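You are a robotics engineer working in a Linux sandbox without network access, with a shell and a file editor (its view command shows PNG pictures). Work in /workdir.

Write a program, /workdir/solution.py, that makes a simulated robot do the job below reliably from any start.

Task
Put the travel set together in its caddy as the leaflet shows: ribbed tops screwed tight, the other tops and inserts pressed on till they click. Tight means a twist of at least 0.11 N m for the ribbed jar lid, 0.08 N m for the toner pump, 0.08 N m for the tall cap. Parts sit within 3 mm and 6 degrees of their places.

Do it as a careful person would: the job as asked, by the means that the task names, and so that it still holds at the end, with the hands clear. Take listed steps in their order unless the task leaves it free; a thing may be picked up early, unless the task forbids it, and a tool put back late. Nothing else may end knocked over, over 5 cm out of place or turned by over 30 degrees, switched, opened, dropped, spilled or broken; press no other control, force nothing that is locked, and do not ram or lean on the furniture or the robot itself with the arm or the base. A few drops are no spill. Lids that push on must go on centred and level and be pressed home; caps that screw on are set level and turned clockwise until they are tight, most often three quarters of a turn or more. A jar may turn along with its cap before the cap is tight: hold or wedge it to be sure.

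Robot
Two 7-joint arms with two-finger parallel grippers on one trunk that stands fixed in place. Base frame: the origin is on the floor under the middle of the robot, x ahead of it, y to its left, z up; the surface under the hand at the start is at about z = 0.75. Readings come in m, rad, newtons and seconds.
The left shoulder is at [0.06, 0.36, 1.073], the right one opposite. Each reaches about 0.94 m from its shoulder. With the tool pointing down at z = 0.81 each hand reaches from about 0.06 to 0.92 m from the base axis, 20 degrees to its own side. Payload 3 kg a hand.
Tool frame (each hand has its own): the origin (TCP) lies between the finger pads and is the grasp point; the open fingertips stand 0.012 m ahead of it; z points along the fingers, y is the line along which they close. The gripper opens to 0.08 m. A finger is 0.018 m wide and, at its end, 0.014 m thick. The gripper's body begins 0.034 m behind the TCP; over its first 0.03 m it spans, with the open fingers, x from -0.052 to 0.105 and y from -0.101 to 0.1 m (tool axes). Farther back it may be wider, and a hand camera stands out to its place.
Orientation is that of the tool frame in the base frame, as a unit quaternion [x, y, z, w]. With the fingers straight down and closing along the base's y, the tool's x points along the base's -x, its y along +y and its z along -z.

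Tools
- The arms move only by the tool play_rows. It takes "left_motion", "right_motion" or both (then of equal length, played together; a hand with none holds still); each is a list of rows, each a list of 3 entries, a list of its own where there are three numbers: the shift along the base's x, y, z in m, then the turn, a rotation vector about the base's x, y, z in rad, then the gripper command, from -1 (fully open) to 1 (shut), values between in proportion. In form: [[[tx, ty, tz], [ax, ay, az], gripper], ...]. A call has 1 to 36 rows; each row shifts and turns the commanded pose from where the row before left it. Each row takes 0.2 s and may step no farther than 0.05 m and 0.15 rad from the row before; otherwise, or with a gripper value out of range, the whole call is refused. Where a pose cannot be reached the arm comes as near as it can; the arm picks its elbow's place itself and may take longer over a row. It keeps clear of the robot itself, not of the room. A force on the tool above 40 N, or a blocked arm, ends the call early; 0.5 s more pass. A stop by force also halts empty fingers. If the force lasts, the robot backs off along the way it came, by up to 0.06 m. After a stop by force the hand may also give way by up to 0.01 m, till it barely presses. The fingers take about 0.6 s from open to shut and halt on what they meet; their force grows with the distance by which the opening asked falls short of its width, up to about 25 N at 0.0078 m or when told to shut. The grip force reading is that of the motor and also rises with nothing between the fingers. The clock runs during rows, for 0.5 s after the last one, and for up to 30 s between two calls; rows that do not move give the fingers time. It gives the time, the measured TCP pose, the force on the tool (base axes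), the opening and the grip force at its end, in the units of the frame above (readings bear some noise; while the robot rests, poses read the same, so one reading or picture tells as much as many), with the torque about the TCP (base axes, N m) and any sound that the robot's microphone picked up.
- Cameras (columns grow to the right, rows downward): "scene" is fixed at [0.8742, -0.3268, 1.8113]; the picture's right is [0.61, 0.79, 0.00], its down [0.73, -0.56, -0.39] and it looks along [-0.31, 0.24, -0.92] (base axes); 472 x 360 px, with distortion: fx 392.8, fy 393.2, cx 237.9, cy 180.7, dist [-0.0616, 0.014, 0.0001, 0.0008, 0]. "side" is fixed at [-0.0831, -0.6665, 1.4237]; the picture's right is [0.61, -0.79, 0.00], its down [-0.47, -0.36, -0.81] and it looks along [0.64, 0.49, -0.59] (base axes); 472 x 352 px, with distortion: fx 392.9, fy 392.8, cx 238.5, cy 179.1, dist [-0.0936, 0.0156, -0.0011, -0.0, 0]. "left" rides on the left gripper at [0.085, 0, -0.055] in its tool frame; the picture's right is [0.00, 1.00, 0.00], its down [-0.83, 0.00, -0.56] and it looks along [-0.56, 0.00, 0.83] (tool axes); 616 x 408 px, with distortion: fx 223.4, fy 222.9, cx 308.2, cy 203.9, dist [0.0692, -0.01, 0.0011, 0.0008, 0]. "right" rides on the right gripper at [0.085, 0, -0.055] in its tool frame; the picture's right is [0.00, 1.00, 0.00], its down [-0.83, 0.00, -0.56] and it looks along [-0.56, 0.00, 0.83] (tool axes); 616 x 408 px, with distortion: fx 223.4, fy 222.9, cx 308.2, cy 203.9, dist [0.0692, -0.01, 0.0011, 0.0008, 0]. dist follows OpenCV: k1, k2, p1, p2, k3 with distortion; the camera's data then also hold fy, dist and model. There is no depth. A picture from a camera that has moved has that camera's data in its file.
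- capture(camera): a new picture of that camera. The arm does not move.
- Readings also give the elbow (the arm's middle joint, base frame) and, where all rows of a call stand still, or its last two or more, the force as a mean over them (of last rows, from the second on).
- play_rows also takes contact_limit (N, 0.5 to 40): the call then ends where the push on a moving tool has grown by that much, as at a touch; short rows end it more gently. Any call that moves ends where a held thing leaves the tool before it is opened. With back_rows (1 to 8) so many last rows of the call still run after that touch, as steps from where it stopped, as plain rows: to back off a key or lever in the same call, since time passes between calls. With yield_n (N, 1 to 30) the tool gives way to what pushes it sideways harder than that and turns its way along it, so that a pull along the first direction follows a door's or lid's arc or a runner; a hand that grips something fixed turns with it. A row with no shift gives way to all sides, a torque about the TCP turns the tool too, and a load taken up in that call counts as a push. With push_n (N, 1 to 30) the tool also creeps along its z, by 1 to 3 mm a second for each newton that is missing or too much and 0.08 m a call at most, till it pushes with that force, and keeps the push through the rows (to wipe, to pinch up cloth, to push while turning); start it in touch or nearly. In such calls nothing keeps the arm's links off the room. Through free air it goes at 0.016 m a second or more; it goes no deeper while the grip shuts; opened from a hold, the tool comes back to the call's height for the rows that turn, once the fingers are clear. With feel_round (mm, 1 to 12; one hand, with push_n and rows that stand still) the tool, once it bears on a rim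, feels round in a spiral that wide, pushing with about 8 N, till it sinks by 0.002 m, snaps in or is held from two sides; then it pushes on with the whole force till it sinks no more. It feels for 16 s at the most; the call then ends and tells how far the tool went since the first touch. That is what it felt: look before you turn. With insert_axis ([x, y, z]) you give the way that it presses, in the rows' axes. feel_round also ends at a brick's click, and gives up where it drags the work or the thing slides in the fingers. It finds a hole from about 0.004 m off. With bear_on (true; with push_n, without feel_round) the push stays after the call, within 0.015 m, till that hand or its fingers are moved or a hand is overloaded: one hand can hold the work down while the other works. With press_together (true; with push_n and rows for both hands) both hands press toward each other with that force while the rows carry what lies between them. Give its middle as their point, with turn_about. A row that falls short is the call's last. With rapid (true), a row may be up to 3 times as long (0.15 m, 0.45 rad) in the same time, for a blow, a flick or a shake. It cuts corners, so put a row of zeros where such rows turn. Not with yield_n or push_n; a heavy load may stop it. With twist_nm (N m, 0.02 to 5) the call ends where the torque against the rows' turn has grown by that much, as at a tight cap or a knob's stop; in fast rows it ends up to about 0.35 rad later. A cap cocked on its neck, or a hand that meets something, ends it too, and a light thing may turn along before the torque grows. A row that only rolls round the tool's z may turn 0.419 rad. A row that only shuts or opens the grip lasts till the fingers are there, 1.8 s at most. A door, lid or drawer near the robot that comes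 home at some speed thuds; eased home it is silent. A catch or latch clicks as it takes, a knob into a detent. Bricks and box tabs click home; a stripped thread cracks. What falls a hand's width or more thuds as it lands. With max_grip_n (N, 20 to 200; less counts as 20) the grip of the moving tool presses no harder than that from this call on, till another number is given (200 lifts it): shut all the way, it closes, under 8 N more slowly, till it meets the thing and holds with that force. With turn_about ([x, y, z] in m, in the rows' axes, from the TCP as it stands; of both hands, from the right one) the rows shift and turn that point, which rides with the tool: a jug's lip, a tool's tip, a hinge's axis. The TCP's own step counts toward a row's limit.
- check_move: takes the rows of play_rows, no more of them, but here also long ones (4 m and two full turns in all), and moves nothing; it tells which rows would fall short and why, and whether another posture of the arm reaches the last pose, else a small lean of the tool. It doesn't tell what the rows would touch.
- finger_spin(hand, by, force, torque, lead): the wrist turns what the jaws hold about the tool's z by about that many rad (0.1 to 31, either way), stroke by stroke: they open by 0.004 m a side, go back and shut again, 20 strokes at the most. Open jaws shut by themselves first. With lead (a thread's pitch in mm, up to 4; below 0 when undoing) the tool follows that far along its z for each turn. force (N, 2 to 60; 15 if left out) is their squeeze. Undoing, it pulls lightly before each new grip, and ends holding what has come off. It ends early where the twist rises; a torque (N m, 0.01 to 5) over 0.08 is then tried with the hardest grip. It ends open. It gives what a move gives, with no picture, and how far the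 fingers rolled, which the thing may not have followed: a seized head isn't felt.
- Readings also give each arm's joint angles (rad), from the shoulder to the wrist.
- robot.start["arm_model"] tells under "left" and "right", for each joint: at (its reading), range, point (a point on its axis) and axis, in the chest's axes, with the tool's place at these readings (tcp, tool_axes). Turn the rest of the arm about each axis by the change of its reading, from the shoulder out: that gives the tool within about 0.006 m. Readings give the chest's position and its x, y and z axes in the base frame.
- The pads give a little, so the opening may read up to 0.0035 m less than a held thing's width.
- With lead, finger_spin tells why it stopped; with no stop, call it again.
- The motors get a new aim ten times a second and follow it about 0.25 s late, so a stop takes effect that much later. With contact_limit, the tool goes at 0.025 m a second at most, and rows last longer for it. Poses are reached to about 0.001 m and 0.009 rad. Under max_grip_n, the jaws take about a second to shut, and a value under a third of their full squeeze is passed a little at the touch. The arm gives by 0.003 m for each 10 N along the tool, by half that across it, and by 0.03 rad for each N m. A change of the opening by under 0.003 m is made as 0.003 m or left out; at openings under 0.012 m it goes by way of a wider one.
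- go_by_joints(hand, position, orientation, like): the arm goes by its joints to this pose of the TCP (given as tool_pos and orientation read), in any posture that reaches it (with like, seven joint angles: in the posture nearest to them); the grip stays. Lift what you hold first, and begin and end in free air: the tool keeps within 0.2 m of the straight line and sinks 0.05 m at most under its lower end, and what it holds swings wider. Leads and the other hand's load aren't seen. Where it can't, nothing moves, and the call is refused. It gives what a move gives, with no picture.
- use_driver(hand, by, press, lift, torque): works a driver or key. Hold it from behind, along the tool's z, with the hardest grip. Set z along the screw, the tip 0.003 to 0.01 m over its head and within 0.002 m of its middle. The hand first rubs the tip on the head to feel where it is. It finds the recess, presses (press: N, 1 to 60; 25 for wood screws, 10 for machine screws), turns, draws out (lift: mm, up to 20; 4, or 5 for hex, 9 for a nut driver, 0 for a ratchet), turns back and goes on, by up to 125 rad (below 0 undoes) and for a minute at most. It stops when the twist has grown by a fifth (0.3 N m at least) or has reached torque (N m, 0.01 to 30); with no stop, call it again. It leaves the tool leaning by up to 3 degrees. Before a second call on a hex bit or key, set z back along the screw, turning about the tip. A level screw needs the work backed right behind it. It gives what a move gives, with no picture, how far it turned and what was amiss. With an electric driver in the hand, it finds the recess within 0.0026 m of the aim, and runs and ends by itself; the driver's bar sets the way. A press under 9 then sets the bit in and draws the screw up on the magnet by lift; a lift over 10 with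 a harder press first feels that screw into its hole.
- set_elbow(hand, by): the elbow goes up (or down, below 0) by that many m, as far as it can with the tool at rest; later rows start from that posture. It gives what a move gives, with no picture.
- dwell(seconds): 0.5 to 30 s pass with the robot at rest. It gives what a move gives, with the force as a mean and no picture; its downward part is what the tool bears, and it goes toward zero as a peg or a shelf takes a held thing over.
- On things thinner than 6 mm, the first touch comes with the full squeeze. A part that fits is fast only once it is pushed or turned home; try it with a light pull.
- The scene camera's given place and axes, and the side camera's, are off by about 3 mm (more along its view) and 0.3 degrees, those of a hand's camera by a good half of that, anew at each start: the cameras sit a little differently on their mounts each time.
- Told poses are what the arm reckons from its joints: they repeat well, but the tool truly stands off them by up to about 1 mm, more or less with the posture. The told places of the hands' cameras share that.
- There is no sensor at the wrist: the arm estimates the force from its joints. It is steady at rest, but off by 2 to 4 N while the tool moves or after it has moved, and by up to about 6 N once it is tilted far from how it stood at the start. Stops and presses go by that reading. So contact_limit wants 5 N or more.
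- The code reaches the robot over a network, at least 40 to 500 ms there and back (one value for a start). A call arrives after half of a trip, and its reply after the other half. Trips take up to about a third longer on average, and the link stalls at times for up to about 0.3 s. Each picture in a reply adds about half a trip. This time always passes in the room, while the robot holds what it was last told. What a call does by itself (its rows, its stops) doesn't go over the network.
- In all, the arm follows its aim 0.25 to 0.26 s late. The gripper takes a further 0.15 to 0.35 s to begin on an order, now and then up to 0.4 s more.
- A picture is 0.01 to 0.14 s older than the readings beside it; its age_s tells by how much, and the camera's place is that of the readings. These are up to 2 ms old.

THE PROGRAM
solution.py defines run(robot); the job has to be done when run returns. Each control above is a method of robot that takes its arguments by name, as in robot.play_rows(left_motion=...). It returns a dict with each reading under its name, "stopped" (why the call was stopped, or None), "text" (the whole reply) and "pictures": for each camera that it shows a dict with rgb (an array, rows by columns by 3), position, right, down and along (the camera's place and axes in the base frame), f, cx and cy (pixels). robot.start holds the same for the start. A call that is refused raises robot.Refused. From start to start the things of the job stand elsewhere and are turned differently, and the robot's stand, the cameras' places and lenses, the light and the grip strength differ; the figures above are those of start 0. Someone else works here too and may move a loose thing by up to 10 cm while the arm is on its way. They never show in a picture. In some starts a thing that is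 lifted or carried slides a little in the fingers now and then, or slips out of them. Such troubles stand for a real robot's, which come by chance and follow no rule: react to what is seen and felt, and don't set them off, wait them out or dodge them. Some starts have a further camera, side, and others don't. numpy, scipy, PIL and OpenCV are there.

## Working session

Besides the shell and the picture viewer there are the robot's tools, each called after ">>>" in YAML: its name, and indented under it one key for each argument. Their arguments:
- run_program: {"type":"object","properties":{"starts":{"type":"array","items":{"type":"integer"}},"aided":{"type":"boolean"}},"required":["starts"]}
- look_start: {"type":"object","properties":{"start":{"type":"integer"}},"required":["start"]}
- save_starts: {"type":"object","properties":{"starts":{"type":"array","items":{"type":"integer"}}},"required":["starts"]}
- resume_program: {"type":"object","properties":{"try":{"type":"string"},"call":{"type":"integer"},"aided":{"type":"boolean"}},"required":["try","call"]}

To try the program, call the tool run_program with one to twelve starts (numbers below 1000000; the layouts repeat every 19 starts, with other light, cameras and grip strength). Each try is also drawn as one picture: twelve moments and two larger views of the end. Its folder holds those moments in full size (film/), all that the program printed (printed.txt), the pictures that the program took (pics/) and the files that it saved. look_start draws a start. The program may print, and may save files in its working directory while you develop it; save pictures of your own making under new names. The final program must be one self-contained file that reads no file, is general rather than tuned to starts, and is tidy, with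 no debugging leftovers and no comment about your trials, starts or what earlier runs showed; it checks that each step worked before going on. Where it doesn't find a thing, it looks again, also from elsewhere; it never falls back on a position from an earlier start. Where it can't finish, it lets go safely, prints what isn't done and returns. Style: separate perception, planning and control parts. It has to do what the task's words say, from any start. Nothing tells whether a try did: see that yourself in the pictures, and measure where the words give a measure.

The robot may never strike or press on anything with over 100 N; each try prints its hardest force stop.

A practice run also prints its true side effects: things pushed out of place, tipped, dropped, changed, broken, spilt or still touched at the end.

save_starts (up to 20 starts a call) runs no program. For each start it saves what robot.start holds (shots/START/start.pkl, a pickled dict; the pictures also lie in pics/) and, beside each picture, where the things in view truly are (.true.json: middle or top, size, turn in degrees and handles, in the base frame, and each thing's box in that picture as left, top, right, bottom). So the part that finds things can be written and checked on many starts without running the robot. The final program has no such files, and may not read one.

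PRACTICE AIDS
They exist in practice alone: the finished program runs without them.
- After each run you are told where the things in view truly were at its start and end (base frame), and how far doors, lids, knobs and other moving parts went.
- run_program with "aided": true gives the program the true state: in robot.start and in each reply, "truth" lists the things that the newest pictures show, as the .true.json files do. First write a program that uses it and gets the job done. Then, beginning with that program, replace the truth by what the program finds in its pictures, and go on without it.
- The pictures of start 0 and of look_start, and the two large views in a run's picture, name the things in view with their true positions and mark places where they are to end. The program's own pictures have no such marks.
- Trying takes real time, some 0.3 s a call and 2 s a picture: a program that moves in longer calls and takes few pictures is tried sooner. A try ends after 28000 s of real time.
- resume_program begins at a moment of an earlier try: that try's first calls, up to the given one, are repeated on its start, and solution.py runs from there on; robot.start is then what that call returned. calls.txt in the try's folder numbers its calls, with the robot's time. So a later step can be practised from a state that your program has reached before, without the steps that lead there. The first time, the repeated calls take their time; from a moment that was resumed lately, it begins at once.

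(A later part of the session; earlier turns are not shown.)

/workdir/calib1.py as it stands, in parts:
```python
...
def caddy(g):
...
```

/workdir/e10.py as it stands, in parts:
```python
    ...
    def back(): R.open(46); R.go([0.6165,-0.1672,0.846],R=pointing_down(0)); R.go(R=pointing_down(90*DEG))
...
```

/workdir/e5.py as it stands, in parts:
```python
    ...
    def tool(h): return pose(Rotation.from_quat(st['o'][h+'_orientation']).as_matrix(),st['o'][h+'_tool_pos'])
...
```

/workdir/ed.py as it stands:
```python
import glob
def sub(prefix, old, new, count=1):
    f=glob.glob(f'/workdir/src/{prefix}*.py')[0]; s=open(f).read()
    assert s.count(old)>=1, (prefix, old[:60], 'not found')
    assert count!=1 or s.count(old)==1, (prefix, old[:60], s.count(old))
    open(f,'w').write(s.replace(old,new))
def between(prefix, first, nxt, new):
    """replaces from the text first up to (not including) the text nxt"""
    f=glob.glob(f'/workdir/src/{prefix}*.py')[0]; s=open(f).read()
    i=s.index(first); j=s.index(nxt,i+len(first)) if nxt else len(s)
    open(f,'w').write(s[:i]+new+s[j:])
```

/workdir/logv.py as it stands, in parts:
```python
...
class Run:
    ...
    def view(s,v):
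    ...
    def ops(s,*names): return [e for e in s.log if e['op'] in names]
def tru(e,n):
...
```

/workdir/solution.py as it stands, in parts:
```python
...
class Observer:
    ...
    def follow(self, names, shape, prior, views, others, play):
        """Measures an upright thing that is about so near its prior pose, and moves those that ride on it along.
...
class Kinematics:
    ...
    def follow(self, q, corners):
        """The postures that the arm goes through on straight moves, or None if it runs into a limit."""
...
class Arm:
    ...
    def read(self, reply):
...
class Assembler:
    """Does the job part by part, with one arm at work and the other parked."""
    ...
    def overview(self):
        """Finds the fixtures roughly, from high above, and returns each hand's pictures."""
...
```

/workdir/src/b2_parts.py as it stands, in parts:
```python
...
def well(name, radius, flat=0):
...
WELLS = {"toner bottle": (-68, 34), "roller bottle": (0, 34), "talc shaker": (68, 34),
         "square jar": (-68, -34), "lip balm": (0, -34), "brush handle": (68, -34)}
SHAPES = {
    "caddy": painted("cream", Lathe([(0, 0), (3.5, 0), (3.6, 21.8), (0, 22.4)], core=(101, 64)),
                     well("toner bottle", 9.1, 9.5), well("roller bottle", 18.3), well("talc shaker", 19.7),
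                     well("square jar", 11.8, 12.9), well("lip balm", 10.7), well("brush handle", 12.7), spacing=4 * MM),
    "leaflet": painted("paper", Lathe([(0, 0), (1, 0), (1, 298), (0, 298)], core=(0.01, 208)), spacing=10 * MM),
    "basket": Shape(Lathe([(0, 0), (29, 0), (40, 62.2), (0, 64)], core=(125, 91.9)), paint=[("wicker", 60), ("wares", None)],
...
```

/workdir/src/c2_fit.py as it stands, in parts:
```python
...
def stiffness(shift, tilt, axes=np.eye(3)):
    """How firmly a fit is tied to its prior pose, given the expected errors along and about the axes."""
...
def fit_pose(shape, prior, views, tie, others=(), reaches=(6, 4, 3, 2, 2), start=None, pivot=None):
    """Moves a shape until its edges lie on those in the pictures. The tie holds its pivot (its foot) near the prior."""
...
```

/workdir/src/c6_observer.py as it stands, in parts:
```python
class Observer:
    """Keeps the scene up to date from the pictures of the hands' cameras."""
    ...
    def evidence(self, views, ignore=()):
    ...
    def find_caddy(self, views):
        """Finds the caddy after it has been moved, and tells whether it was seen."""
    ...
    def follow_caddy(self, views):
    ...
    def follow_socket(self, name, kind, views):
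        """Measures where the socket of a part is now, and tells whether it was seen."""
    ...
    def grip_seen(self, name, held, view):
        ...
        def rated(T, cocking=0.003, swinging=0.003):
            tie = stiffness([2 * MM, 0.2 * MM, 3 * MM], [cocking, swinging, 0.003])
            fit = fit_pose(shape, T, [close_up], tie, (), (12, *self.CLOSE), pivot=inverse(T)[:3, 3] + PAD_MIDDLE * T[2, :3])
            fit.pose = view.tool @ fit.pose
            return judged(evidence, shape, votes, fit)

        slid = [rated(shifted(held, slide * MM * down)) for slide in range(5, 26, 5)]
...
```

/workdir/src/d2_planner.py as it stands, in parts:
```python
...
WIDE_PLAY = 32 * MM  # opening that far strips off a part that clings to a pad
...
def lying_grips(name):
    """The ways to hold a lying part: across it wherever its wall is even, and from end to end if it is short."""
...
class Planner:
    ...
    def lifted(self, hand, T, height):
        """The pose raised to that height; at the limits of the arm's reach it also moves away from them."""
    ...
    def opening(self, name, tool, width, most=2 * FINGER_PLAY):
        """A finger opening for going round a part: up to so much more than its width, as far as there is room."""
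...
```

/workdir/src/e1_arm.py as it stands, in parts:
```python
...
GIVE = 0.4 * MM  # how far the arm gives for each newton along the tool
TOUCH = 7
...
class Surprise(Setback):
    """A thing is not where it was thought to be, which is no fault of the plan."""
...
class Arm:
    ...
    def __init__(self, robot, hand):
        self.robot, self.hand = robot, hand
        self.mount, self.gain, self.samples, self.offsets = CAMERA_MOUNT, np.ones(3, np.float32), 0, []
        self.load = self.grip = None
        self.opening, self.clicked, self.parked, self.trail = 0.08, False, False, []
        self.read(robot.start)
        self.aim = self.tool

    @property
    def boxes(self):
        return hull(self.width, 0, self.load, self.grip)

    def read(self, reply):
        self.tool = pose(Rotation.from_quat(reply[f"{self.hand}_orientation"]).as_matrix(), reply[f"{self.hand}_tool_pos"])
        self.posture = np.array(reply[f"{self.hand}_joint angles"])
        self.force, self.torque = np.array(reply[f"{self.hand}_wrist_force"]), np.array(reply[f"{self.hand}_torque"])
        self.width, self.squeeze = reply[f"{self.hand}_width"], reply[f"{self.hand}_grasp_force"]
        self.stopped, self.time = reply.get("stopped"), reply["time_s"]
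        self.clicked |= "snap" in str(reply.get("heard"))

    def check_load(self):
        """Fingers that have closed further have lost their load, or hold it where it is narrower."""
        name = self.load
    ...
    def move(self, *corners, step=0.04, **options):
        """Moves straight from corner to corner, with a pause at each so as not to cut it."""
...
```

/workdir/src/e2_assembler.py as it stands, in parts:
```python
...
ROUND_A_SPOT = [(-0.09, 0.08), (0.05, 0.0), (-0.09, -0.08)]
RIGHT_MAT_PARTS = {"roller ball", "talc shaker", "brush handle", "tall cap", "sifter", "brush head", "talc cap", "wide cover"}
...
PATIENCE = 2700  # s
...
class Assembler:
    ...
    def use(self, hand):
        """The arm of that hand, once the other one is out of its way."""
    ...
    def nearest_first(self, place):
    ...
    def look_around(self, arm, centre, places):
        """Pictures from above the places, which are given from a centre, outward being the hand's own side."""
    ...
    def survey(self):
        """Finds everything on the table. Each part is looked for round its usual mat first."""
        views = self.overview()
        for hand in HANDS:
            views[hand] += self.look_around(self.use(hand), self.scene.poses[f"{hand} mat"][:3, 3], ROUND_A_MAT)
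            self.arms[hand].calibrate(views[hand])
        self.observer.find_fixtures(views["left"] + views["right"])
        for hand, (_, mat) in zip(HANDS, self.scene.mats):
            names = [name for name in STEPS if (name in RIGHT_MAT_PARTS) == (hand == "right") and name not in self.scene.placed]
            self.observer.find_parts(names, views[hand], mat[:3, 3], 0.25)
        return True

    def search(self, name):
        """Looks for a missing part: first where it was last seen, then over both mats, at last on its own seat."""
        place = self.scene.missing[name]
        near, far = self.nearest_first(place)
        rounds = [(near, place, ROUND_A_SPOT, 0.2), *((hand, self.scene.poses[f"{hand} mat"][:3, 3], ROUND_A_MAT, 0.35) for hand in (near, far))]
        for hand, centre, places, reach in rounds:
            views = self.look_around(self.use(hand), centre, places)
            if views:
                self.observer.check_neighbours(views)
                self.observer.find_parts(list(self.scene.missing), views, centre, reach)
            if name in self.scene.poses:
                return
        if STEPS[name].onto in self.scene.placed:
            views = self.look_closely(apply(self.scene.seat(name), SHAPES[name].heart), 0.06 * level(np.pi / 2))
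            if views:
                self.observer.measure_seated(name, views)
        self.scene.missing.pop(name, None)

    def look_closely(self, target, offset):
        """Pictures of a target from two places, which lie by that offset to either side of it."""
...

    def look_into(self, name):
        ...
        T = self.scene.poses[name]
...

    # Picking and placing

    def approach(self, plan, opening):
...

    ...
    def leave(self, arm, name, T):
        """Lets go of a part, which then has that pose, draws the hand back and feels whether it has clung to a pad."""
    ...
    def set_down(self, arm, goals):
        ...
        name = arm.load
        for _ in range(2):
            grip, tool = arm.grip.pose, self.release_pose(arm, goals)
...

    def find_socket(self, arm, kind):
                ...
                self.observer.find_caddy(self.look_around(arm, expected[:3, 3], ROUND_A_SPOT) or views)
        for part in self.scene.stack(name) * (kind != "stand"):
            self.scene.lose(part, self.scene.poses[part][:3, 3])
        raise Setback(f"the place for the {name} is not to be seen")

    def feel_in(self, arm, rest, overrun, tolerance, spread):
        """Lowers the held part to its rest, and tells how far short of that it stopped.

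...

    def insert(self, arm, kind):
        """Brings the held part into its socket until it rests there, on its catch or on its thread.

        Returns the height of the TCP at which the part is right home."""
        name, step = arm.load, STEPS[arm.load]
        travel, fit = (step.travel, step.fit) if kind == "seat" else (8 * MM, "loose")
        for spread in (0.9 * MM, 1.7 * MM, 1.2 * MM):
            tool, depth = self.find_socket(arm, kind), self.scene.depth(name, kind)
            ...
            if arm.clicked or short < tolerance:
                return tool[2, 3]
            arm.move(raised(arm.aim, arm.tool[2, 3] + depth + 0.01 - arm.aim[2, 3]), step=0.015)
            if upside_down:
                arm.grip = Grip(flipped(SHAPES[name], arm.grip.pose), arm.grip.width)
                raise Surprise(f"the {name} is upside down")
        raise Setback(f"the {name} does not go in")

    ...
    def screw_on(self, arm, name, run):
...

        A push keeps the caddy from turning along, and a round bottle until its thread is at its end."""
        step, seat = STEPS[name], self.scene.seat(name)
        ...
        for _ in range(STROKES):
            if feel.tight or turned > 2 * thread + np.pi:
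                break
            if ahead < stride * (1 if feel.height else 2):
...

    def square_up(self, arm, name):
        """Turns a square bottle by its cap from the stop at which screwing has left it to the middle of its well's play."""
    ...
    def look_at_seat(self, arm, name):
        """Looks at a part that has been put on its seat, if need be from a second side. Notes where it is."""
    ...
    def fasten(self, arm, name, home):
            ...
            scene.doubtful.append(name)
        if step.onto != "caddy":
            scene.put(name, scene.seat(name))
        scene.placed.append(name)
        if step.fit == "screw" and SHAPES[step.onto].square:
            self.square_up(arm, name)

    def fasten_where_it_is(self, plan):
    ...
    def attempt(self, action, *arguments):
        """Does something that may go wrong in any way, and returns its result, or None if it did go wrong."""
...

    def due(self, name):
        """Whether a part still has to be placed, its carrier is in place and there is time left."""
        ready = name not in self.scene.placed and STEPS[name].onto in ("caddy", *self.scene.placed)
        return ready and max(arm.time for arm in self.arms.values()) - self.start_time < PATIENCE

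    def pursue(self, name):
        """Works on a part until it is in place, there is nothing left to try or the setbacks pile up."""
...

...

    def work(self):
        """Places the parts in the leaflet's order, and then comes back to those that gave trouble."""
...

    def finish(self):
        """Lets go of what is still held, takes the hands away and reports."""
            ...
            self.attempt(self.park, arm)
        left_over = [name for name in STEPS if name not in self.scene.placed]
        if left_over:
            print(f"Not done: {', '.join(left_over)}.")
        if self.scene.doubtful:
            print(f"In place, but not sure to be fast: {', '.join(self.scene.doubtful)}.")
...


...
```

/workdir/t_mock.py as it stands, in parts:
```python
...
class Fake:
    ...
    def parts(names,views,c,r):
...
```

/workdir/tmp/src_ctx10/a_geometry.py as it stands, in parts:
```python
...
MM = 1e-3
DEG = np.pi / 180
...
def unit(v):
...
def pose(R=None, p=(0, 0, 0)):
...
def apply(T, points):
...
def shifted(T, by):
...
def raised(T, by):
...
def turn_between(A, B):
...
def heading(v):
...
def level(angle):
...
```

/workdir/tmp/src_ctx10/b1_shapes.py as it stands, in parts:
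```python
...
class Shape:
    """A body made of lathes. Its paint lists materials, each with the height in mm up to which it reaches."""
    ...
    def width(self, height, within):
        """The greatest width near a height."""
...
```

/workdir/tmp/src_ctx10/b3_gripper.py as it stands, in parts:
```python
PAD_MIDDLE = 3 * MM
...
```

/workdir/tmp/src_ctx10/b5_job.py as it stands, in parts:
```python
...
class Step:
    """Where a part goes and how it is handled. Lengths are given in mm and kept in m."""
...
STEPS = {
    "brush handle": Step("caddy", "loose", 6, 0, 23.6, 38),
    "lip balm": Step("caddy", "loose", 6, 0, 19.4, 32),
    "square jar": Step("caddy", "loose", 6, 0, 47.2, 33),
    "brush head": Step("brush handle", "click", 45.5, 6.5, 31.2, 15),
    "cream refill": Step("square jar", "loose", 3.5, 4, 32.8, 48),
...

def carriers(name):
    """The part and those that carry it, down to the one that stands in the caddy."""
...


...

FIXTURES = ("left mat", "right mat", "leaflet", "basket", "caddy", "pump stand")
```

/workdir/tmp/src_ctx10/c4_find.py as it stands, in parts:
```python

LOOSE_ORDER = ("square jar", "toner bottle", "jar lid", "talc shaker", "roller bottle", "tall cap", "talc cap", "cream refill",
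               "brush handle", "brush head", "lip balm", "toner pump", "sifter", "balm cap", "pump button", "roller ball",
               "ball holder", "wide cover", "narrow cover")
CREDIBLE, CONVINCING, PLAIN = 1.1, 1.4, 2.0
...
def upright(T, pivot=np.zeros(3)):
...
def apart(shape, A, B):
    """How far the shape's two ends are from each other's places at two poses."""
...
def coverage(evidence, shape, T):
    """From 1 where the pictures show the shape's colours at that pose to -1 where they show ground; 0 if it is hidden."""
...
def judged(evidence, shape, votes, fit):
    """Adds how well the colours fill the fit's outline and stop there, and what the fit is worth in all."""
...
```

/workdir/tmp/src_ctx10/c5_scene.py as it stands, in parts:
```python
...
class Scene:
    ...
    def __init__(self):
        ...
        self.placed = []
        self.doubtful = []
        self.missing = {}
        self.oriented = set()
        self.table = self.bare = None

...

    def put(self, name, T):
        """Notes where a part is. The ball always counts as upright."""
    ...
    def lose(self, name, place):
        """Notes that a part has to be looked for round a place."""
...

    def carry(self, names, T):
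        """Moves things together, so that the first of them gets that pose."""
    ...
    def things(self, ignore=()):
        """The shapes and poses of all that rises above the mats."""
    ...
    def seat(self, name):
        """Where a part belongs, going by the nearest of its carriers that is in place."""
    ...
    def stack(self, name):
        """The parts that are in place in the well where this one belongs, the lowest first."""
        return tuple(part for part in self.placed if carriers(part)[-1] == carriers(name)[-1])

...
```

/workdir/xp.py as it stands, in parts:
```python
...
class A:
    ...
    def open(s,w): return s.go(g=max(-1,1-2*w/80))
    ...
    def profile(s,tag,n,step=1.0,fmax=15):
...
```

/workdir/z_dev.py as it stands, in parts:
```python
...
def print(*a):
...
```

```bash
cd /workdir && cp -r src tmp/src_ctx11 && grep -n "STEPS\b" src/*.py t_mock.py | grep -v "STEPS\[" | cut -c1-170; python - <<'EOF'
from ed import *
between('b5','def carriers','FIXTURES =','''ORDER = tuple(STEPS)


def carriers(name):
    """The part and those that carry it, down to the one that stands in the caddy."""
    onto = STEPS[name].onto
    return [name] + ([] if onto == "caddy" else carriers(onto))


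def lift_of(name):
    """How high the foot of a part belongs above that of the one that stands in the well."""
    return sum(STEPS[part].seat for part in carriers(name)[:-1])


@cache
def stacked(names):
    """One shape for parts that have been put together; the first of them stands in the caddy."""
    base = SHAPES[names[0]]
    if len(names) == 1:
        return base
    widest = max(names[1:], key=lambda name: SHAPES[name].radius)
    coats = [(material, top and top + lift_of(widest) / MM) for material, top in SHAPES[widest].paint]
    return Shape(*(lathe.lifted(lift_of(name)) for name in names for lathe in SHAPES[name].lathes),
                 paint=[(base.paint[0][0], base.solids[0].profile[:, 1].max() / MM), *coats])


def define_units():
    """Parts that are fast on each other can be handled as one. Enters these units in the tables, and returns their parts."""
    units = {}
    for top in (name for name in ORDER if STEPS[name].fit != "loose"):
        base, step = carriers(top)[-1], STEPS[top]
        name = f"{base} with the {top}"
        units[name] = tuple(part for part in ORDER[:ORDER.index(top) + 1] if carriers(part)[-1] == base)
        SHAPES[name], WELLS[name] = stacked(units[name]), WELLS[base]
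        STEPS[name] = Step("caddy", "loose", STEPS[base].seat / MM, 0, step.width / MM, (lift_of(top) + step.hold) / MM)
    return units


UNITS = define_units()


def well_of(name):
    return WELLS[carriers(name)[-1]]


''')
sub('b5','''}


ORDER''','''}
ORDER''')
sub('c4','''LOOSE_ORDER = ("square jar", "toner bottle", "jar lid", "talc shaker", "roller bottle", "tall cap", "talc cap", "cream refill",
               "brush handle", "brush head", "lip balm", "toner pump", "sifter", "balm cap", "pump button", "roller ball",
               "ball holder", "wide cover", "narrow cover")''','''LOOSE_ORDER = (*UNITS, "square jar", "toner bottle", "jar lid", "talc shaker", "roller bottle", "tall cap", "talc cap",
               "cream refill", "brush handle", "brush head", "lip balm", "toner pump", "sifter", "balm cap", "pump button",
               "roller ball", "ball holder", "wide cover", "narrow cover")''')
sub('c5','''        self.doubtful = []
''','''        self.doubtful = []
        self.units = []
''')
sub('c5','''    def put(self, name, T):''','''    @property
    def agenda(self):
        """The parts and the units that have yet to be placed, in the leaflet's order."""
        within = {part: name for name in self.units for part in UNITS[name]}
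        return list(dict.fromkeys(within.get(name, name) for name in ORDER if name not in self.placed))

    def put(self, name, T):''')
sub('c5','''    def carry(self, names, T):''','''    def lose_stack(self, stack):
        """Notes that the parts in a well have come out of it. Those that are fast on each other go on as a unit."""
        place = self.poses[stack[0]][:3, 3]
        for name in stack:
            self.lose(name, place)
        for name in [name for name, parts in UNITS.items() if set(parts) <= set(stack)][-1:]:
            self.missing = {name: place, **{part: spot for part, spot in self.missing.items() if part not in UNITS[name]}}
            self.units.append(name)

    def settle(self, name):
        """Notes that a part or a unit is in its place."""
        seen, self.units = self.poses.pop(name, None), [other for other in self.units if other != name]
        for part in UNITS.get(name, (name,)):
            self.put(part, seen if STEPS[part].onto == "caddy" else self.seat(part))
            self.placed.append(part)

    def carry(self, names, T):''')
sub('c5','''if carriers(part)[-1] == carriers(name)[-1])''','''if well_of(part) == well_of(name))''')
sub('c6','''            fit.pose = view.tool @ fit.pose
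            return judged(evidence, shape, votes, fit)
''','''            unlikely, fit.pose = 0.4 * turn_between(fit.pose, held), view.tool @ fit.pose
            judged(evidence, shape, votes, fit).worth -= unlikely
            return fit
''')
sub('e2','''names = [name for name in STEPS if (name in RIGHT_MAT_PARTS) == (hand == "right") and name not in self.scene.placed]''',
 '''names = [name for name in self.scene.agenda if (name in RIGHT_MAT_PARTS) == (hand == "right") and name not in UNITS]''')
sub('e2','''        if STEPS[name].onto in self.scene.placed:
            views''','''        if STEPS[name].onto in ("caddy", *self.scene.placed):
            views''')
sub('e2','''    # Picking and placing
''','''    def check_well(self, name):
        """Looks whether the parts in a well still stand in it. If they don't, they are to be looked for."""
        scene, stack = self.scene, self.scene.stack(name)
        for way in (90, 0):
            target = scene.poses[stack[0]][:3, 3] + stacked(stack).heart
            views = self.look_closely(target, 0.07 * level(way * DEG))
            if not views or self.observer.follow_socket(name, "seat", views):
                return True
            self.observer.find_caddy(views + self.look_around(self.use(self.nearest_first(target)[0]), target, ROUND_A_SPOT))
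        scene.lose_stack(stack)
        return False

    def check_set(self):
        """Looks the caddy over, and tells whether all that was put in it still stands there."""
        centre = self.scene.poses["caddy"][:3, 3]
        views = self.look_around(self.use(self.nearest_first(centre)[0]), centre, ROUND_A_SPOT)
        bases = [name for name in self.scene.placed if name in WELLS]
        return all([views and self.observer.follow_socket(name, "seat", views) or self.check_well(name) for name in bases])

    # Picking and placing
''')
sub('e2','''        for part in self.scene.stack(name) * (kind != "stand"):
            self.scene.lose(part, self.scene.poses[part][:3, 3])
''','''        if kind != "stand" and self.scene.stack(name):
            self.scene.lose_stack(self.scene.stack(name))
''')
sub('e2','''                return tool[2, 3]
            arm.move(raised(arm.aim, arm.tool''','''                return tool[2, 3]
            if fit == "screw" and short < depth - travel - 4 * MM:
                self.leave(arm, name, self.scene.seat(name))
                self.look_at_seat(arm, name)
                raise Surprise(f"the {name} is let go on its neck, since lifting it might take the bottle along")
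            arm.move(raised(arm.aim, arm.tool''')
sub('e2','''            if feel.tight or turned > 2 * thread + np.pi:
                break''','''            roomy = square or self.planner.opening(name, arm.tool, step.width, WIDE_PLAY) > step.width + 0.8 * WIDE_PLAY
            if feel.tight and roomy or turned > 2 * thread + np.pi:
                break''')
sub('e2','''        A push keeps the caddy from turning along, and a round bottle until its thread is at its end."""''',
'''        A push keeps the caddy from turning along, and a round bottle until its thread is at its end. Such a bottle is
        then turned on until the fingers have room to open wide."""''')
sub('e2','''        if step.onto != "caddy":
            scene.put(name, scene.seat(name))
        scene.placed.append(name)
        if step.fit == "screw" and SHAPES[step.onto].square:
            self.square_up(arm, name)
''','''        unseen = name in scene.missing
        scene.settle(name)
        if unseen:
            self.check_well(name)
        elif step.fit == "screw" and SHAPES[step.onto].square:
            self.square_up(arm, name)
''')
between('e2','    def due(self','    def pursue','''    def due(self, name):
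        """Whether a part is the next one that its well needs, and there is time left."""
        waiting = [other for other in self.scene.agenda if well_of(other) == well_of(name)]
        return [name] == waiting[:1] and max(arm.time for arm in self.arms.values()) - self.start_time < PATIENCE

''')
between('e2','    def work(self','    def finish','''    def place_all(self):
        """Places the parts in the leaflet's order, and then comes back to those that gave trouble."""
        failures = dict.fromkeys(STEPS, 0)
        while names := [name for name in self.scene.agenda if self.due(name) and failures[name] < 3]:
            name = min(names, key=failures.get)
            self.place(name)
            failures[name] += self.due(name)

    def work(self):
        """Surveys the table, puts the set together and looks it over; what has come out again is put back."""
        if any(self.attempt(self.survey) for _ in range(2)):
            for _ in range(3):
                self.place_all()
                if self.attempt(self.check_set) is not False:
                    break

''')
between('e2','        left_over = [','        if self.scene.doubtful:','''        left_over = self.scene.agenda
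        if left_over:
            print(f"Not done: {', '.join(left_over)}.")
''')
EOF
sed -n 1,200p t_mock.py | cut -c1-220; cat mock_all.sh
```

```text
src/b5_job.py:20:STEPS = {
src/c5_scene.py:41:        return [name for name in self.poses if name in STEPS and name not in self.placed]
src/e2_assembler.py:110:            names = [name for name in STEPS if (name in RIGHT_MAT_PARTS) == (hand == "right") and name not in self.scene.placed]
src/e2_assembler.py:497:            for _, name in itertools.product(range(3), STEPS):
src/e2_assembler.py:505:        left_over = [name for name in STEPS if name not in self.scene.placed]
t_mock.py:64:    left=[n for n in STEPS if n not in S.placed]
"""Control flow and routes against a kinematic mock of the robot; perception is replaced by the stored survey."""
from lib import *
use('a_','b1','b2','b3','b4','b5','c1','c2','c3','c4','c5','c6','d1','d2','e1','e2')
import types
class Refused(Exception): pass
def raised_seed(K,T,q):
    for _ in range(3):
        points,axes,R,p=K.forward(q); e=np.r_[T[:3,3]-p[0],0.3*rotvec_of(T[:3,:3]@R[0].T)]; J=np.concatenate([np.cross(axes,p[:,None]-points),0.3*axes],2)[0].T; q=q+np.linalg.pinv(J)@e
    return q
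class Fake:
    Refused=Refused
    def __init__(s,start):
        s.start=start; s.K={h:Kinematics(start['arm_model'][h],pose(np.array(start['chest axes']).T,start['chest position'])) for h in HANDS}
        s.q={h:np.array(start[h+'_joint angles']) for h in HANDS}; s.w={h:0.08 for h in HANDS}; s.held={h:0 for h in HANDS}; s.t=0; s.pics=0; s.jumps=0; s.turned=0; s.bad=[]
        s.start={**start,**s.reply()}
    def reply(s,**k):
        o=dict(stopped=None,time_s=s.t)
        for h in HANDS:
            T=s.K[h].tools(s.q[h])[0]; o.update({h+'_tool_pos':T[:3,3],h+'_orientation':Rotation.from_matrix(T[:3,:3]).as_quat(),h+'_joint angles':s.q[h],h+'_wrist_force':[0,0,0],h+'_width':s.w[h],h+'_torque':[0,0,0],h+'
        return {**o,**k}
    def play_rows(s,**k):
        h='left' if 'left_motion' in k else 'right'; rows=k[h+'_motion']; assert 1<=len(rows)<=36; T=s.K[h].tools(s.q[h])[0]; extra={}; s.t+=0.8
        for d,w,g in rows:
            assert np.linalg.norm(d)<=0.05 and np.linalg.norm(w)<=0.15 and -1<=g<=1,(d,w,g)
            T=pose(turn(w)@T[:3,:3],T[:3,3]+d); (q,),(ok,)=s.K[h].solve(T,s.q[h],False,8); s.q[h]=q=raised_seed(s.K[h],T,q) if ok else q; s.t+=max(0.2,np.linalg.norm(d)/0.025*('contact_limit' in k))
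            if not ok: s.bad.append('unreach %s %s %s %s'%(h,T[:3,3].round(2),q.round(2),[x for x in k if 'motion' not in x]))
            if g<1 and 0.04*(1-g)>s.held[h]: s.held[h]=0
            s.w[h]=max(0.04*(1-g),s.held[h])
            if 'push_n' in k:
                s.turned-=w[2]
                if s.turned>2*np.pi*STEPS[s.job.arms[h].load].turns: extra[h+'_torque']=[0,0,0.5]
                else: T=raised(T,w[2]*0.003/2/np.pi); s.q[h]=raised_seed(s.K[h],T,q)
        if k.get('contact_limit',0)>10: extra['heard']='snap'; s.turned=0
        if k.get('contact_limit',0)==TOUCH: s.turned=0
        return s.reply(**extra)
    def go_by_joints(s,hand,position,orientation,like):
        (q,),(ok,)=s.K[hand].solve(pose(Rotation.from_quat(orientation).as_matrix(),position),np.array(like),False,20)
        if not ok: raise Refused()
        s.t+=0.8+2*np.abs(q-s.q[hand]).max(); s.q[hand]=q; s.jumps+=1; return s.reply()
def sim(s,D=None,quiet=False):
    D=D or {n:v[0] for n,v in pickle.load(open(f'tmp/det{s}.pkl','rb')).items()}; R=Fake(pickle.load(open(f'shots/{s%19}/start.pkl','rb'))); J=R.job=Assembler(R); S=J.scene; out=[]; t0=time.time()
    def look(a): R.pics+=1; R.t+=0.5; return types.SimpleNamespace(eye=apply(a.tool,CAMERA_MOUNT[:3,3]))
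    hold=Arm.hold
    def held(a,name,grip): R.held[a.hand]=grip.width; return hold(a,name,grip)
    for a in J.arms.values(): a.look=types.MethodType(look,a); a.calibrate=lambda v:None; a.hold=types.MethodType(held,a)
    def fixtures(v): S.poses.update({n:D[n] for n in FIXTURES}); S.table,S.bare=pickle.load(open(f'tmp/bare{s}.pkl','rb')); return True
    def parts(names,views,c,r):
        if len(views)<6: out.append('%d views'%len(views))
        for n in names: S.put(n,D[n])
    O=J.observer; O.find_fixtures=fixtures; O.find_parts=parts; O.confirm=O.follow_socket=lambda *a:True; O.check_neighbours=lambda *a:None; O.orient=lambda n,v:S.oriented.add(n); O.grip_seen=lambda n,held,v:held; O.meas
    pick,deliver=J.pick,J.deliver; now={}
    J.shove=lambda p:(out.append('SHOVE '+p.name),S.put(p.name,shifted(S.poses[p.name],p.shift)))
    def pick_(p):
        now.update(p=p,a=tilt_of(S.poses[p.name]),start=S.poses[p.name][:3,3],room=J.planner.room(p.tool[None],hull(p.grip.width+FINGER_PLAY,standoff(p.name)),(p.name,))[0],t=R.t); return pick(p)
    def deliver_(arm,goals):
        deliver(arm,goals); p=now['p']
        if goals.kind!='seat': out.append('%s:%s %.0f>%.0f%s w%.0f %.0fcm'%(p.name,p.hand[0],now['a']/DEG,tilt_of(S.poses[p.name])/DEG,goals.kind[0],p.grip.width*1000,100*np.linalg.norm(S.poses[p.name][:3,3]-now['start']
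        if now['room']<2*MM: out.append('tight %s %.1f'%(p.name,now['room']*1000))
        if R.t-now['t']>90: out.append('slow %s %.0f'%(p.name,R.t-now['t']))
    J.pick,J.deliver=pick_,deliver_; globals()['print']=lambda *a,**k: out.append(' '.join(map(str,a)).upper())
    try: J.work(); J.finish()
    except Setback as x: out.append('STOP %s'%x)
    finally: del globals()['print']
    left=[n for n in STEPS if n not in S.placed]
    print(s,'cpu %.0f t %.0f pics %d jumps %d'%(time.time()-t0,R.t,R.pics,R.jumps),'LEFT %s'%left if left else '',R.bad[:1] or '',' | '.join(out),flush=True)
if __name__=='__main__':
    for s in (list(map(int,sys.argv[1:])) or STARTS): sim(s)
export OMP_NUM_THREADS=1 OPENBLAS_NUM_THREADS=1
(python t_mock.py 0 2 3 4 5 7 9 10 11 12 > tmp/o1 2>&1 &  python t_mock.py 13 14 15 16 17 18 20 25 27 > tmp/o2 2>&1; wait); cat tmp/o1 tmp/o2 | cut -c1-520
```

```bash
cd /workdir && python - <<'EOF'
from ed import *
between('e2','    def feel_in','    def insert','''    def feel_in(self, arm, rest, overrun, tolerance):
        """Lowers the held part to its rest, and tells how far short of that it stopped.

        While it stops on a rim, it is set down again a little to each side in turn, and at last in the middle."""
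        asides = [shifted(rest, spread * MM * level(heading(rest[:3, 0]) + way * DEG))
                  for spread in (0.9, 1.7) for way in (0, 180, 60, 240, 120, 300)]
        for count, goal in enumerate([rest, *asides, rest]):
            if count:
                above = raised(arm.aim, 1.5 * MM + max(GIVE * arm.force[2], 0))
                arm.move(above, raised(goal, above[2, 3] - goal[2, 3]))
            arm.move(raised(goal, -overrun), step=(2.5 if arm.aim[2, 3] > rest[2, 3] + 0.03 else 1.5) * MM, contact_limit=TOUCH)
            short = arm.tool[2, 3] - rest[2, 3]
            if arm.clicked or short < tolerance:
                break
        return short

''')
sub('e2','for spread in (0.9 * MM, 1.7 * MM, 1.2 * MM):','for _ in range(2):')
sub('e2','overrun, tolerance, spread)','overrun, tolerance)')
sub('e2','''raise Surprise(f"the {name} is let go on its neck, since lifting it might take the bottle along")''','''raise Surprise(f"the {name} stands high on its neck")''')
sub('e2','''        Returns the height of the TCP at which the part is right home."""''','''        Returns the height of the TCP at which the part is right home. A screw top that seems to stand high on its
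        neck is let go and looked at, since lifting it would take the bottle along if it has caught after all."""''')
EOF
sed -i 's/left=\[n for n in STEPS if n not in S.placed\]/left=S.agenda/' t_mock.py; export OMP_NUM_THREADS=1; timeout 300 python t_mock.py 0 13 | cut -c1-400; python - <<'EOF'
from logv import *
for n,p in UNITS.items(): s=SHAPES[n]; print(n,len(p),'h %.0f hold %.0f w %.1f wAt %.1f'%(s.height*1e3,STEPS[n].hold*1e3,STEPS[n].width*1e3,s.width(STEPS[n].hold-PAD_MIDDLE,0.009)*1e3),s.paint,s.square,s.bore,s.clear,len(lying_grips(n)))
EOF
```

```text
0 cpu 19 t 893 pics 113 jumps 8   balm cap:l 87>0f w20 5cm | toner pump:r 90>0s w27 16cm | slow toner pump 100 | THE TRAVEL SET IS COMPLETE.
13 cpu 27 t 946 pics 123 jumps 11   brush handle:r 90>90f w54 34cm | brush handle:r 90>0f w23 11cm | brush head:r 0>0f w31 15cm | wide cover:r 0>0f w32 19cm | toner pump:l 91>90f w27 9cm | toner pump:l 90>0s w27 12cm | slow toner pump 90 | THE TRAVEL SET IS COMPLETE.
brush handle with the brush head 2 h 70 hold 60 w 31.2 wAt 31.7 [('green', np.float64(45.5)), ('green', np.float64(59.5)), ('bristle', None)] False 0.0 False 456
brush handle with the wide cover 3 h 74 hold 69 w 31.6 wAt 31.5 [('green', np.float64(45.5)), ('green', np.float64(59.5)), ('bristle', None)] False 0.0 False 672
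lip balm with the balm cap 2 h 55 hold 51 w 20.4 wAt 20.2 [('yellow', np.float64(32.2)), ('yellow', None)] False 0.0 False 680
square jar with the jar lid 3 h 55 hold 51 w 47.6 wAt 47.5 [('maroon', np.float64(31.9)), ('pink', None)] True 0.0 False 680
talc shaker with the sifter 2 h 74 hold 80 w 31.8 wAt 31.7 [('navy', np.float64(55.4)), ('cream', None)] False 0.0 False 784
roller bottle with the ball holder 2 h 76 hold 79 w 25.8 wAt 25.7 [('orange', np.float64(55.4)), ('grey', None)] False 0.0 False 896
toner bottle with the toner pump 2 h 103 hold 89 w 27.2 wAt 27.1 [('teal', np.float64(71.5)), ('white', None)] True 0.0 False 896
talc shaker with the talc cap 3 h 81 hold 78 w 37.4 wAt 37.3 [('navy', np.float64(55.4)), ('sky', None)] False 0.0 False 896
toner bottle with the pump button 3 h 108 hold 109 w 17.6 wAt 17.4 [('teal', np.float64(71.5)), ('white', None)] True 0.0 False 1120
roller bottle with the tall cap 4 h 93 hold 85 w 34.4 wAt 34.3 [('orange', np.float64(55.4)), ('peach', None)] False 0.0 False 896
toner bottle with the narrow cover 4 h 112 hold 108 w 26.0 wAt 25.9 [('teal', np.float64(71.5)), ('white', None)] True 0.0 False 1008
```

```bash
cd /workdir && cat > z_seed.py <<'EOF'
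_survey = Assembler.survey
def _seeded(self):
    if not self.scene.placed:
        views = self.overview()
        for name in ORDER[:SEEDED]:
            self.scene.put(name, self.scene.seat(name)); self.scene.settle(name)
    return _survey(self)
Assembler.survey = _seeded
EOF
(cat src/*.py z_dev.py z_seed.py; echo "SEEDED = 18") > solution.py; python -c "import ast;ast.parse(open('solution.py').read())"
```

```text
(no output)
```

>>> resume_program:
  try: "runs/035_start68"
  call: 589
  aided: true

```text
start 68: the program ran to its end; ended at 1239 s after 68 calls; force stops 0; side effects: none; picture: runs/036_start68/film.png
truly, at the start (base frame, m): travel caddy middle [0.582, -0.078, 0.762], turned -90.0 degrees; square jar middle [0.535, 0.075, 0.776], turned -62.0 degrees; cream refill middle [0.634, 0.096, 0.779], turned 65.0 degrees; toner bottle middle [0.483, 0.245, 0.798], turned 11.0 degrees; lip balm middle [0.562, 0.161, 0.781], turned 163.0 degrees; roller bottle middle [0.657, 0.185, 0.788], turned -125.0 degrees; roller ball middle [0.625, -0.344, 0.766], turned -118.0 degrees; talc shaker middle [0.645, -0.275, 0.789], turned -117.0 degrees; brush handle middle [0.572, -0.199, 0.775], turned -44.0 degrees; ribbed jar lid middle [0.465, 0.123, 0.767], turned -90.0 degrees; toner pump middle [0.641, 0.343, 0.769], turned 79.0 degrees; pump button middle [0.585, 0.196, 0.763], turned 178.0 degrees; narrow cover middle [0.562, 0.313, 0.768], turned 128.0 degrees; balm cap middle [0.508, 0.371, 0.76], turned -176.0 degrees; ball holder middle [0.566, 0.254, 0.766], turned 170.0 degrees; tall cap middle [0.446, -0.329, 0.774], turned -87.0 degrees
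truly, at the end (base frame, m): travel caddy middle [0.582, -0.08, 0.762], turned -92.0 degrees; square jar middle [0.551, -0.011, 0.776], turned -92.0 degrees; cream refill middle [0.551, -0.012, 0.783], turned 43.0 degrees; toner bottle middle [0.618, -0.014, 0.798], turned -4.0 degrees; lip balm middle [0.549, -0.079, 0.781], turned 102.0 degrees; roller bottle middle [0.607, -0.068, 0.793], turned 36.0 degrees; roller ball middle [0.585, -0.038, 0.817], turned 115.0 degrees; talc shaker middle [0.614, -0.15, 0.789], turned -104.0 degrees; brush handle middle [0.546, -0.147, 0.783], turned -47.0 degrees; ribbed jar lid middle [0.551, -0.011, 0.8], turned 169.0 degrees; toner pump middle [0.618, -0.014, 0.815], turned -159.0 degrees; pump button middle [0.618, -0.014, 0.857], turned 147.0 degrees; narrow cover middle [0.618, -0.014, 0.857], turned 68.0 degrees; balm cap middle [0.549, -0.079, 0.8], turned -34.0 degrees; ball holder middle [0.59, -0.045, 0.812], turned 29.0 degrees; tall cap middle [0.587, -0.039, 0.817], turned 26.0 degrees
t=1238 cpu=13 setbacks=0 The travel set is complete.
```

```bash
cd /workdir && python logv.py 36_68 | cut -c1-200 | tail -14; python - <<'EOF'
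from logv import *
R=Run('36_68'); print(list(R.files)[-8:])
EOF
```

```text
38 t1184 confirm narrow cover True: e=[-0.7  0.7  0.8] tilt 0/0 -> e=[-0.5  0.1  0.6] tilt 0/0
41 t1190 insert ['left', 'seat']  (12s)
45 t1195 grip_seen narrow cover d=[0. 0. 0.] rot 0.0
45 t1195 follow_socket narrow cover True caddy [-0.5  0.3  0.2] e=[ 0.3  0.6 -0.7] tilt  toner bottle [-0.6  0.2  0.6] e=[-0.5  1.2  0.3] tilt 
46 t1197 feel_in short -0.7 tol 2.0 calls 1
47 t1202 click_on ['left', 'narrow cover'] True (10s)
61 t1227 follow_socket brush handle True caddy [-0.1 -0.2  0.2] e=[ 0.2  0.4 -0.6] tilt  brush handle [-0.2  0.2  1. ] e=[-0.1  0.9  1. ] tilt 
61 t1227 follow_socket lip balm True lip balm [0.6 0.1 0.5] e=[-0.2  0.7  0.2] tilt 
61 t1227 follow_socket square jar True square jar [0.5 0.2 0. ] e=[0.1 0.8 0.6] tilt 0/0
61 t1227 follow_socket talc shaker True talc shaker [ 0.2 -0.1  0.5] e=[0.  1.1 0.3] tilt 0/0
61 t1227 follow_socket roller bottle False 
65 t1233 follow_socket roller bottle True caddy [ 0.2 -0.2 -0.3] e=[ 0.4  0.2 -0.8] tilt  roller bottle [ 0.2 -0.3 -0.3] e=[  9.4 -13.1  -4.7] ti
65 t1233 follow_socket toner bottle True caddy [-0.2  0.2  0.2] e=[ 0.2  0.4 -0.6] tilt  toner bottle [-0.8  0.3  0.1] e=[-0.1  1.   0.4] tilt 
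68 t1238 print The travel set is complete.
[38, 43, 45, 57, 59, 61, 63, 65]
```

```bash
cd /workdir && cat > t_stk.py <<'EOF'
from logv import *
import multiprocessing as mp
def one(r):
    R=Run(r); out=[]
    for e in R.ops('follow_socket'):
        name,kind,vs=e['args']; S=R.scene(e); st=S.stack(name)
        if kind=='stand' or not st or 'error' in e: continue
        t=tru(e,st[0]); views=[R.view(v) for v in vs]; O=Observer(S)
        if not O.follow_caddy(views): continue
        prior=pose(upright(S.poses[st[0]])[:3,:3],S.seat(st[0])[:3,3]); S.carry(st,prior)
        tie=stiffness([1.2*MM,1.2*MM,0.7*MM],[0.001,0.001,0.1]); fits=[fit_pose(stacked(st),prior,views,tie,S.things(st),x) for x in (O.CLOSE,O.CLOSE[3:])]
        f=max(fits,key=lambda f:f.support-0.05*apart(stacked(st),f.pose,prior)/0.0012); ev=O.evidence(views,('caddy',*st))
        there=bool(t and t['tilt']<8 and np.linalg.norm(apply(prior,SHAPES[st[0]].middle)-t['centre'])<0.006)
        out.append((r,e['call'],st[-1],len(views),there if t else None,f.support,f.points,coverage(ev,SHAPES[st[0]],prior),coverage(ev,stacked(st),prior)))
    return out
if __name__=='__main__':
    with mp.Pool(2) as p: rows=sum(p.map(one,sys.argv[1:]),[])
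    pickle.dump(rows,open('tmp/stk.pkl','wb'))
    P=np.array([x[5:] for x in rows if x[4]]); print(len(P),'percentiles 0,1,5,25,50'); print(np.percentile(P,[0,1,5,25,50],axis=0).round(2))
    for x in rows:
        if x[4] is False or x[5]<0.42: print(*x[:5],'sup %.2f n%d base %.2f all %.2f'%x[5:])
EOF
export OMP_NUM_THREADS=1; timeout 550 python t_stk.py 36_68 35_68 35_62 35_3 35_53 35_57 35_61 35_64 35_66 35_69 35_70 35_71 34_13 34_55 34_50 | head -50
```

```text
287 percentiles 0,1,5,25,50
[[  0.52  22.    -0.49  -0.36]
 [  0.54  23.86  -0.43  -0.28]
 [  0.58  40.    -0.37  -0.21]
 [  0.66 149.     0.09   0.33]
 [  0.71 240.     0.52   0.55]]
36_68 61 tall cap 3 False sup 0.22 n414 base 0.15 all -0.10
36_68 65 tall cap 2 False sup 0.16 n284 base 0.36 all 0.07
35_68 586 roller ball 1 False sup 0.19 n44 base 0.09 all -0.12
35_68 588 roller ball 2 False sup 0.16 n33 base 0.03 all -0.15
35_62 414 toner bottle 2 False sup 0.16 n292 base -0.04 all -0.04
35_62 424 toner bottle 2 False sup 0.21 n292 base -0.04 all -0.04
35_62 434 toner bottle 2 False sup 0.18 n292 base -0.04 all -0.04
35_62 444 toner bottle 2 False sup 0.21 n293 base -0.02 all -0.02
```

```bash
cd /workdir && python - <<'EOF'
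from ed import *
between('c6','        if self.follow(stack, stacked','    def grip_seen','''        scene.carry(stack, prior)
        return self.follow(stack, stacked(stack), prior, views, scene.things(stack), 1.2 * MM)

''')
EOF
(cat src/*.py z_dev.py z_seed.py; echo "SEEDED = 18") > solution.py
```

```text
(no output)
```

>>> resume_program:
  try: "runs/035_start68"
  call: 589
  aided: true

```text
start 68: the program ran to its end; ended at 1351 s after 128 calls; force stops 0; side effects: none; picture: runs/037_start68/film.png
truly, at the start (base frame, m): travel caddy middle [0.582, -0.078, 0.762], turned -90.0 degrees; square jar middle [0.535, 0.075, 0.776], turned -62.0 degrees; cream refill middle [0.634, 0.096, 0.779], turned 65.0 degrees; toner bottle middle [0.483, 0.245, 0.798], turned 11.0 degrees; lip balm middle [0.562, 0.161, 0.781], turned 163.0 degrees; roller bottle middle [0.657, 0.185, 0.788], turned -125.0 degrees; roller ball middle [0.625, -0.344, 0.766], turned -118.0 degrees; talc shaker middle [0.645, -0.275, 0.789], turned -117.0 degrees; brush handle middle [0.572, -0.199, 0.775], turned -44.0 degrees; ribbed jar lid middle [0.465, 0.123, 0.767], turned -90.0 degrees; toner pump middle [0.641, 0.343, 0.769], turned 79.0 degrees; pump button middle [0.585, 0.196, 0.763], turned 178.0 degrees; narrow cover middle [0.562, 0.313, 0.768], turned 128.0 degrees; balm cap middle [0.508, 0.371, 0.76], turned -176.0 degrees; ball holder middle [0.566, 0.254, 0.766], turned 170.0 degrees; tall cap middle [0.446, -0.329, 0.774], turned -87.0 degrees
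truly, at the end (base frame, m): travel caddy middle [0.583, -0.08, 0.762], turned -92.0 degrees; square jar middle [0.551, -0.011, 0.776], turned -92.0 degrees; toner bottle middle [0.619, -0.013, 0.798], turned -4.0 degrees; lip balm middle [0.549, -0.079, 0.781], turned 102.0 degrees; roller bottle middle [0.617, -0.081, 0.788], turned 70.0 degrees; talc shaker middle [0.614, -0.15, 0.789], turned -104.0 degrees; brush handle middle [0.546, -0.146, 0.783], turned -47.0 degrees; ribbed jar lid middle [0.551, -0.011, 0.8], turned 169.0 degrees; toner pump middle [0.619, -0.013, 0.815], turned -158.0 degrees; pump button middle [0.619, -0.013, 0.857], turned 147.0 degrees; narrow cover middle [0.619, -0.013, 0.857], turned 125.0 degrees; balm cap middle [0.549, -0.079, 0.8], turned -34.0 degrees; tall cap middle [0.617, -0.081, 0.831], turned 52.0 degrees; talc cap middle [0.614, -0.15, 0.826], turned 31.0 degrees; brush head middle [0.546, -0.147, 0.815], turned 58.0 degrees; wide cover middle [0.546, -0.147, 0.821], turned 137.0 degrees
t=1351 cpu=24 setbacks=0 The travel set is complete.
```

```bash
cd /workdir && python logv.py 37_68 61 9999 | cut -c1-170 | head -60
```

```text
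64 t1233 follow_socket roller bottle False caddy [0.1 0.1 0. ] e=[ 0.4  0.3 -0.6] tilt  roller bottle [0.1 0.  0. ] e=[  9.4 -12.9  -4.5] ti
70 t1240 find_caddy [] True (0s)
74 t1249 follow_socket roller bottle False caddy [-0.5  0.1 -0. ] e=[-0.1  0.3 -0.6] tilt  roller bottle [-0.5  0.1 -0. ] e=[  8.9 -12.9  -4.5] ti
80 t1256 find_caddy [] True (0s)
80 t1256 follow_socket toner bottle True caddy [ 0.4 -0.1  0. ] e=[ 0.4  0.2 -0.6] tilt  toner bottle [ 0.2  0.5 -0.3] e=[0.4 0.2 0. ] tilt 0/0
80 t1256 search ['roller bottle with the tall cap']  (7s)
86 t1262 find_parts roller bottle with the tall cap p=[599. -57. 801.] tilt 56
86 t1262 next_move roller bottle with the tall cap -> roller bottle with the tall cap left lean 6 w34 floor cpu 2
91 t1280 confirm roller bottle with the tall cap True: p=[599. -57. 801.] tilt 56 -> p=[600. -57. 801.] tilt 56
94 t1289 set_down ['left', 'floor']  (14s)
96 t1294 grip_seen roller bottle with the tall cap d=[0. 0. 0.] rot 0.0
101 t1302 next_move roller bottle with the tall cap -> roller bottle with the tall cap right lean 0 w34 seat cpu 0
106 t1316 confirm roller bottle with the tall cap True: p=[502. 186. 803.] tilt 0 -> p=[504. 187. 803.] tilt 0
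109 t1322 insert ['right', 'seat']  (13s)
113 t1328 grip_seen roller bottle with the tall cap d=[0. 0. 0.] rot 0.0
113 t1328 follow_socket roller bottle with the tall cap True caddy [0.3 0.1 0.4] e=[-0.4  0.3 -0.2] tilt 
114 t1330 feel_in short -0.3 tol 5.7 calls 1
119 t1338 measure_seated roller bottle with the tall cap p=[617. -81. 803.] tilt 0
119 t1338 follow_socket roller bottle with the tall cap True caddy [-0.   0.4 -0.4] e=[-0.4  0.7 -0.6] tilt 
125 t1345 follow_socket brush handle True caddy [-0.1 -0.1 -0.4] e=[-0.5  0.6 -1. ] tilt  brush handle [-0.1 -0.  -0.2] e=[0.1 0.  0.7] tilt 0/0
125 t1345 follow_socket lip balm True lip balm [-0.2  0.  -0. ] e=[-0.1  0.9 -0.4] tilt 
125 t1345 follow_socket square jar True square jar [-0.3 -0.   0.2] e=[0.2 1.  0.2] tilt 0/0
125 t1345 follow_socket talc shaker True talc shaker [-0.1 -0.   0.2] e=[ 0.3  1.2 -0. ] tilt 
125 t1345 follow_socket toner bottle True toner bottle [-0.4 -0.1  0.5] e=[-0.8  0.5  0.2] tilt 
125 t1345 follow_socket roller bottle True roller bottle [ 0.3  0.3 -0.8] e=[0.3 0.6 0. ] tilt 0/0
128 t1351 print The travel set is complete.
```

```bash
cd /workdir && cat src/*.py z_dev.py > solution.py; df -h . | tail -1
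```

```text
/dev/vda        252G  5.2G   76G   7% /
```

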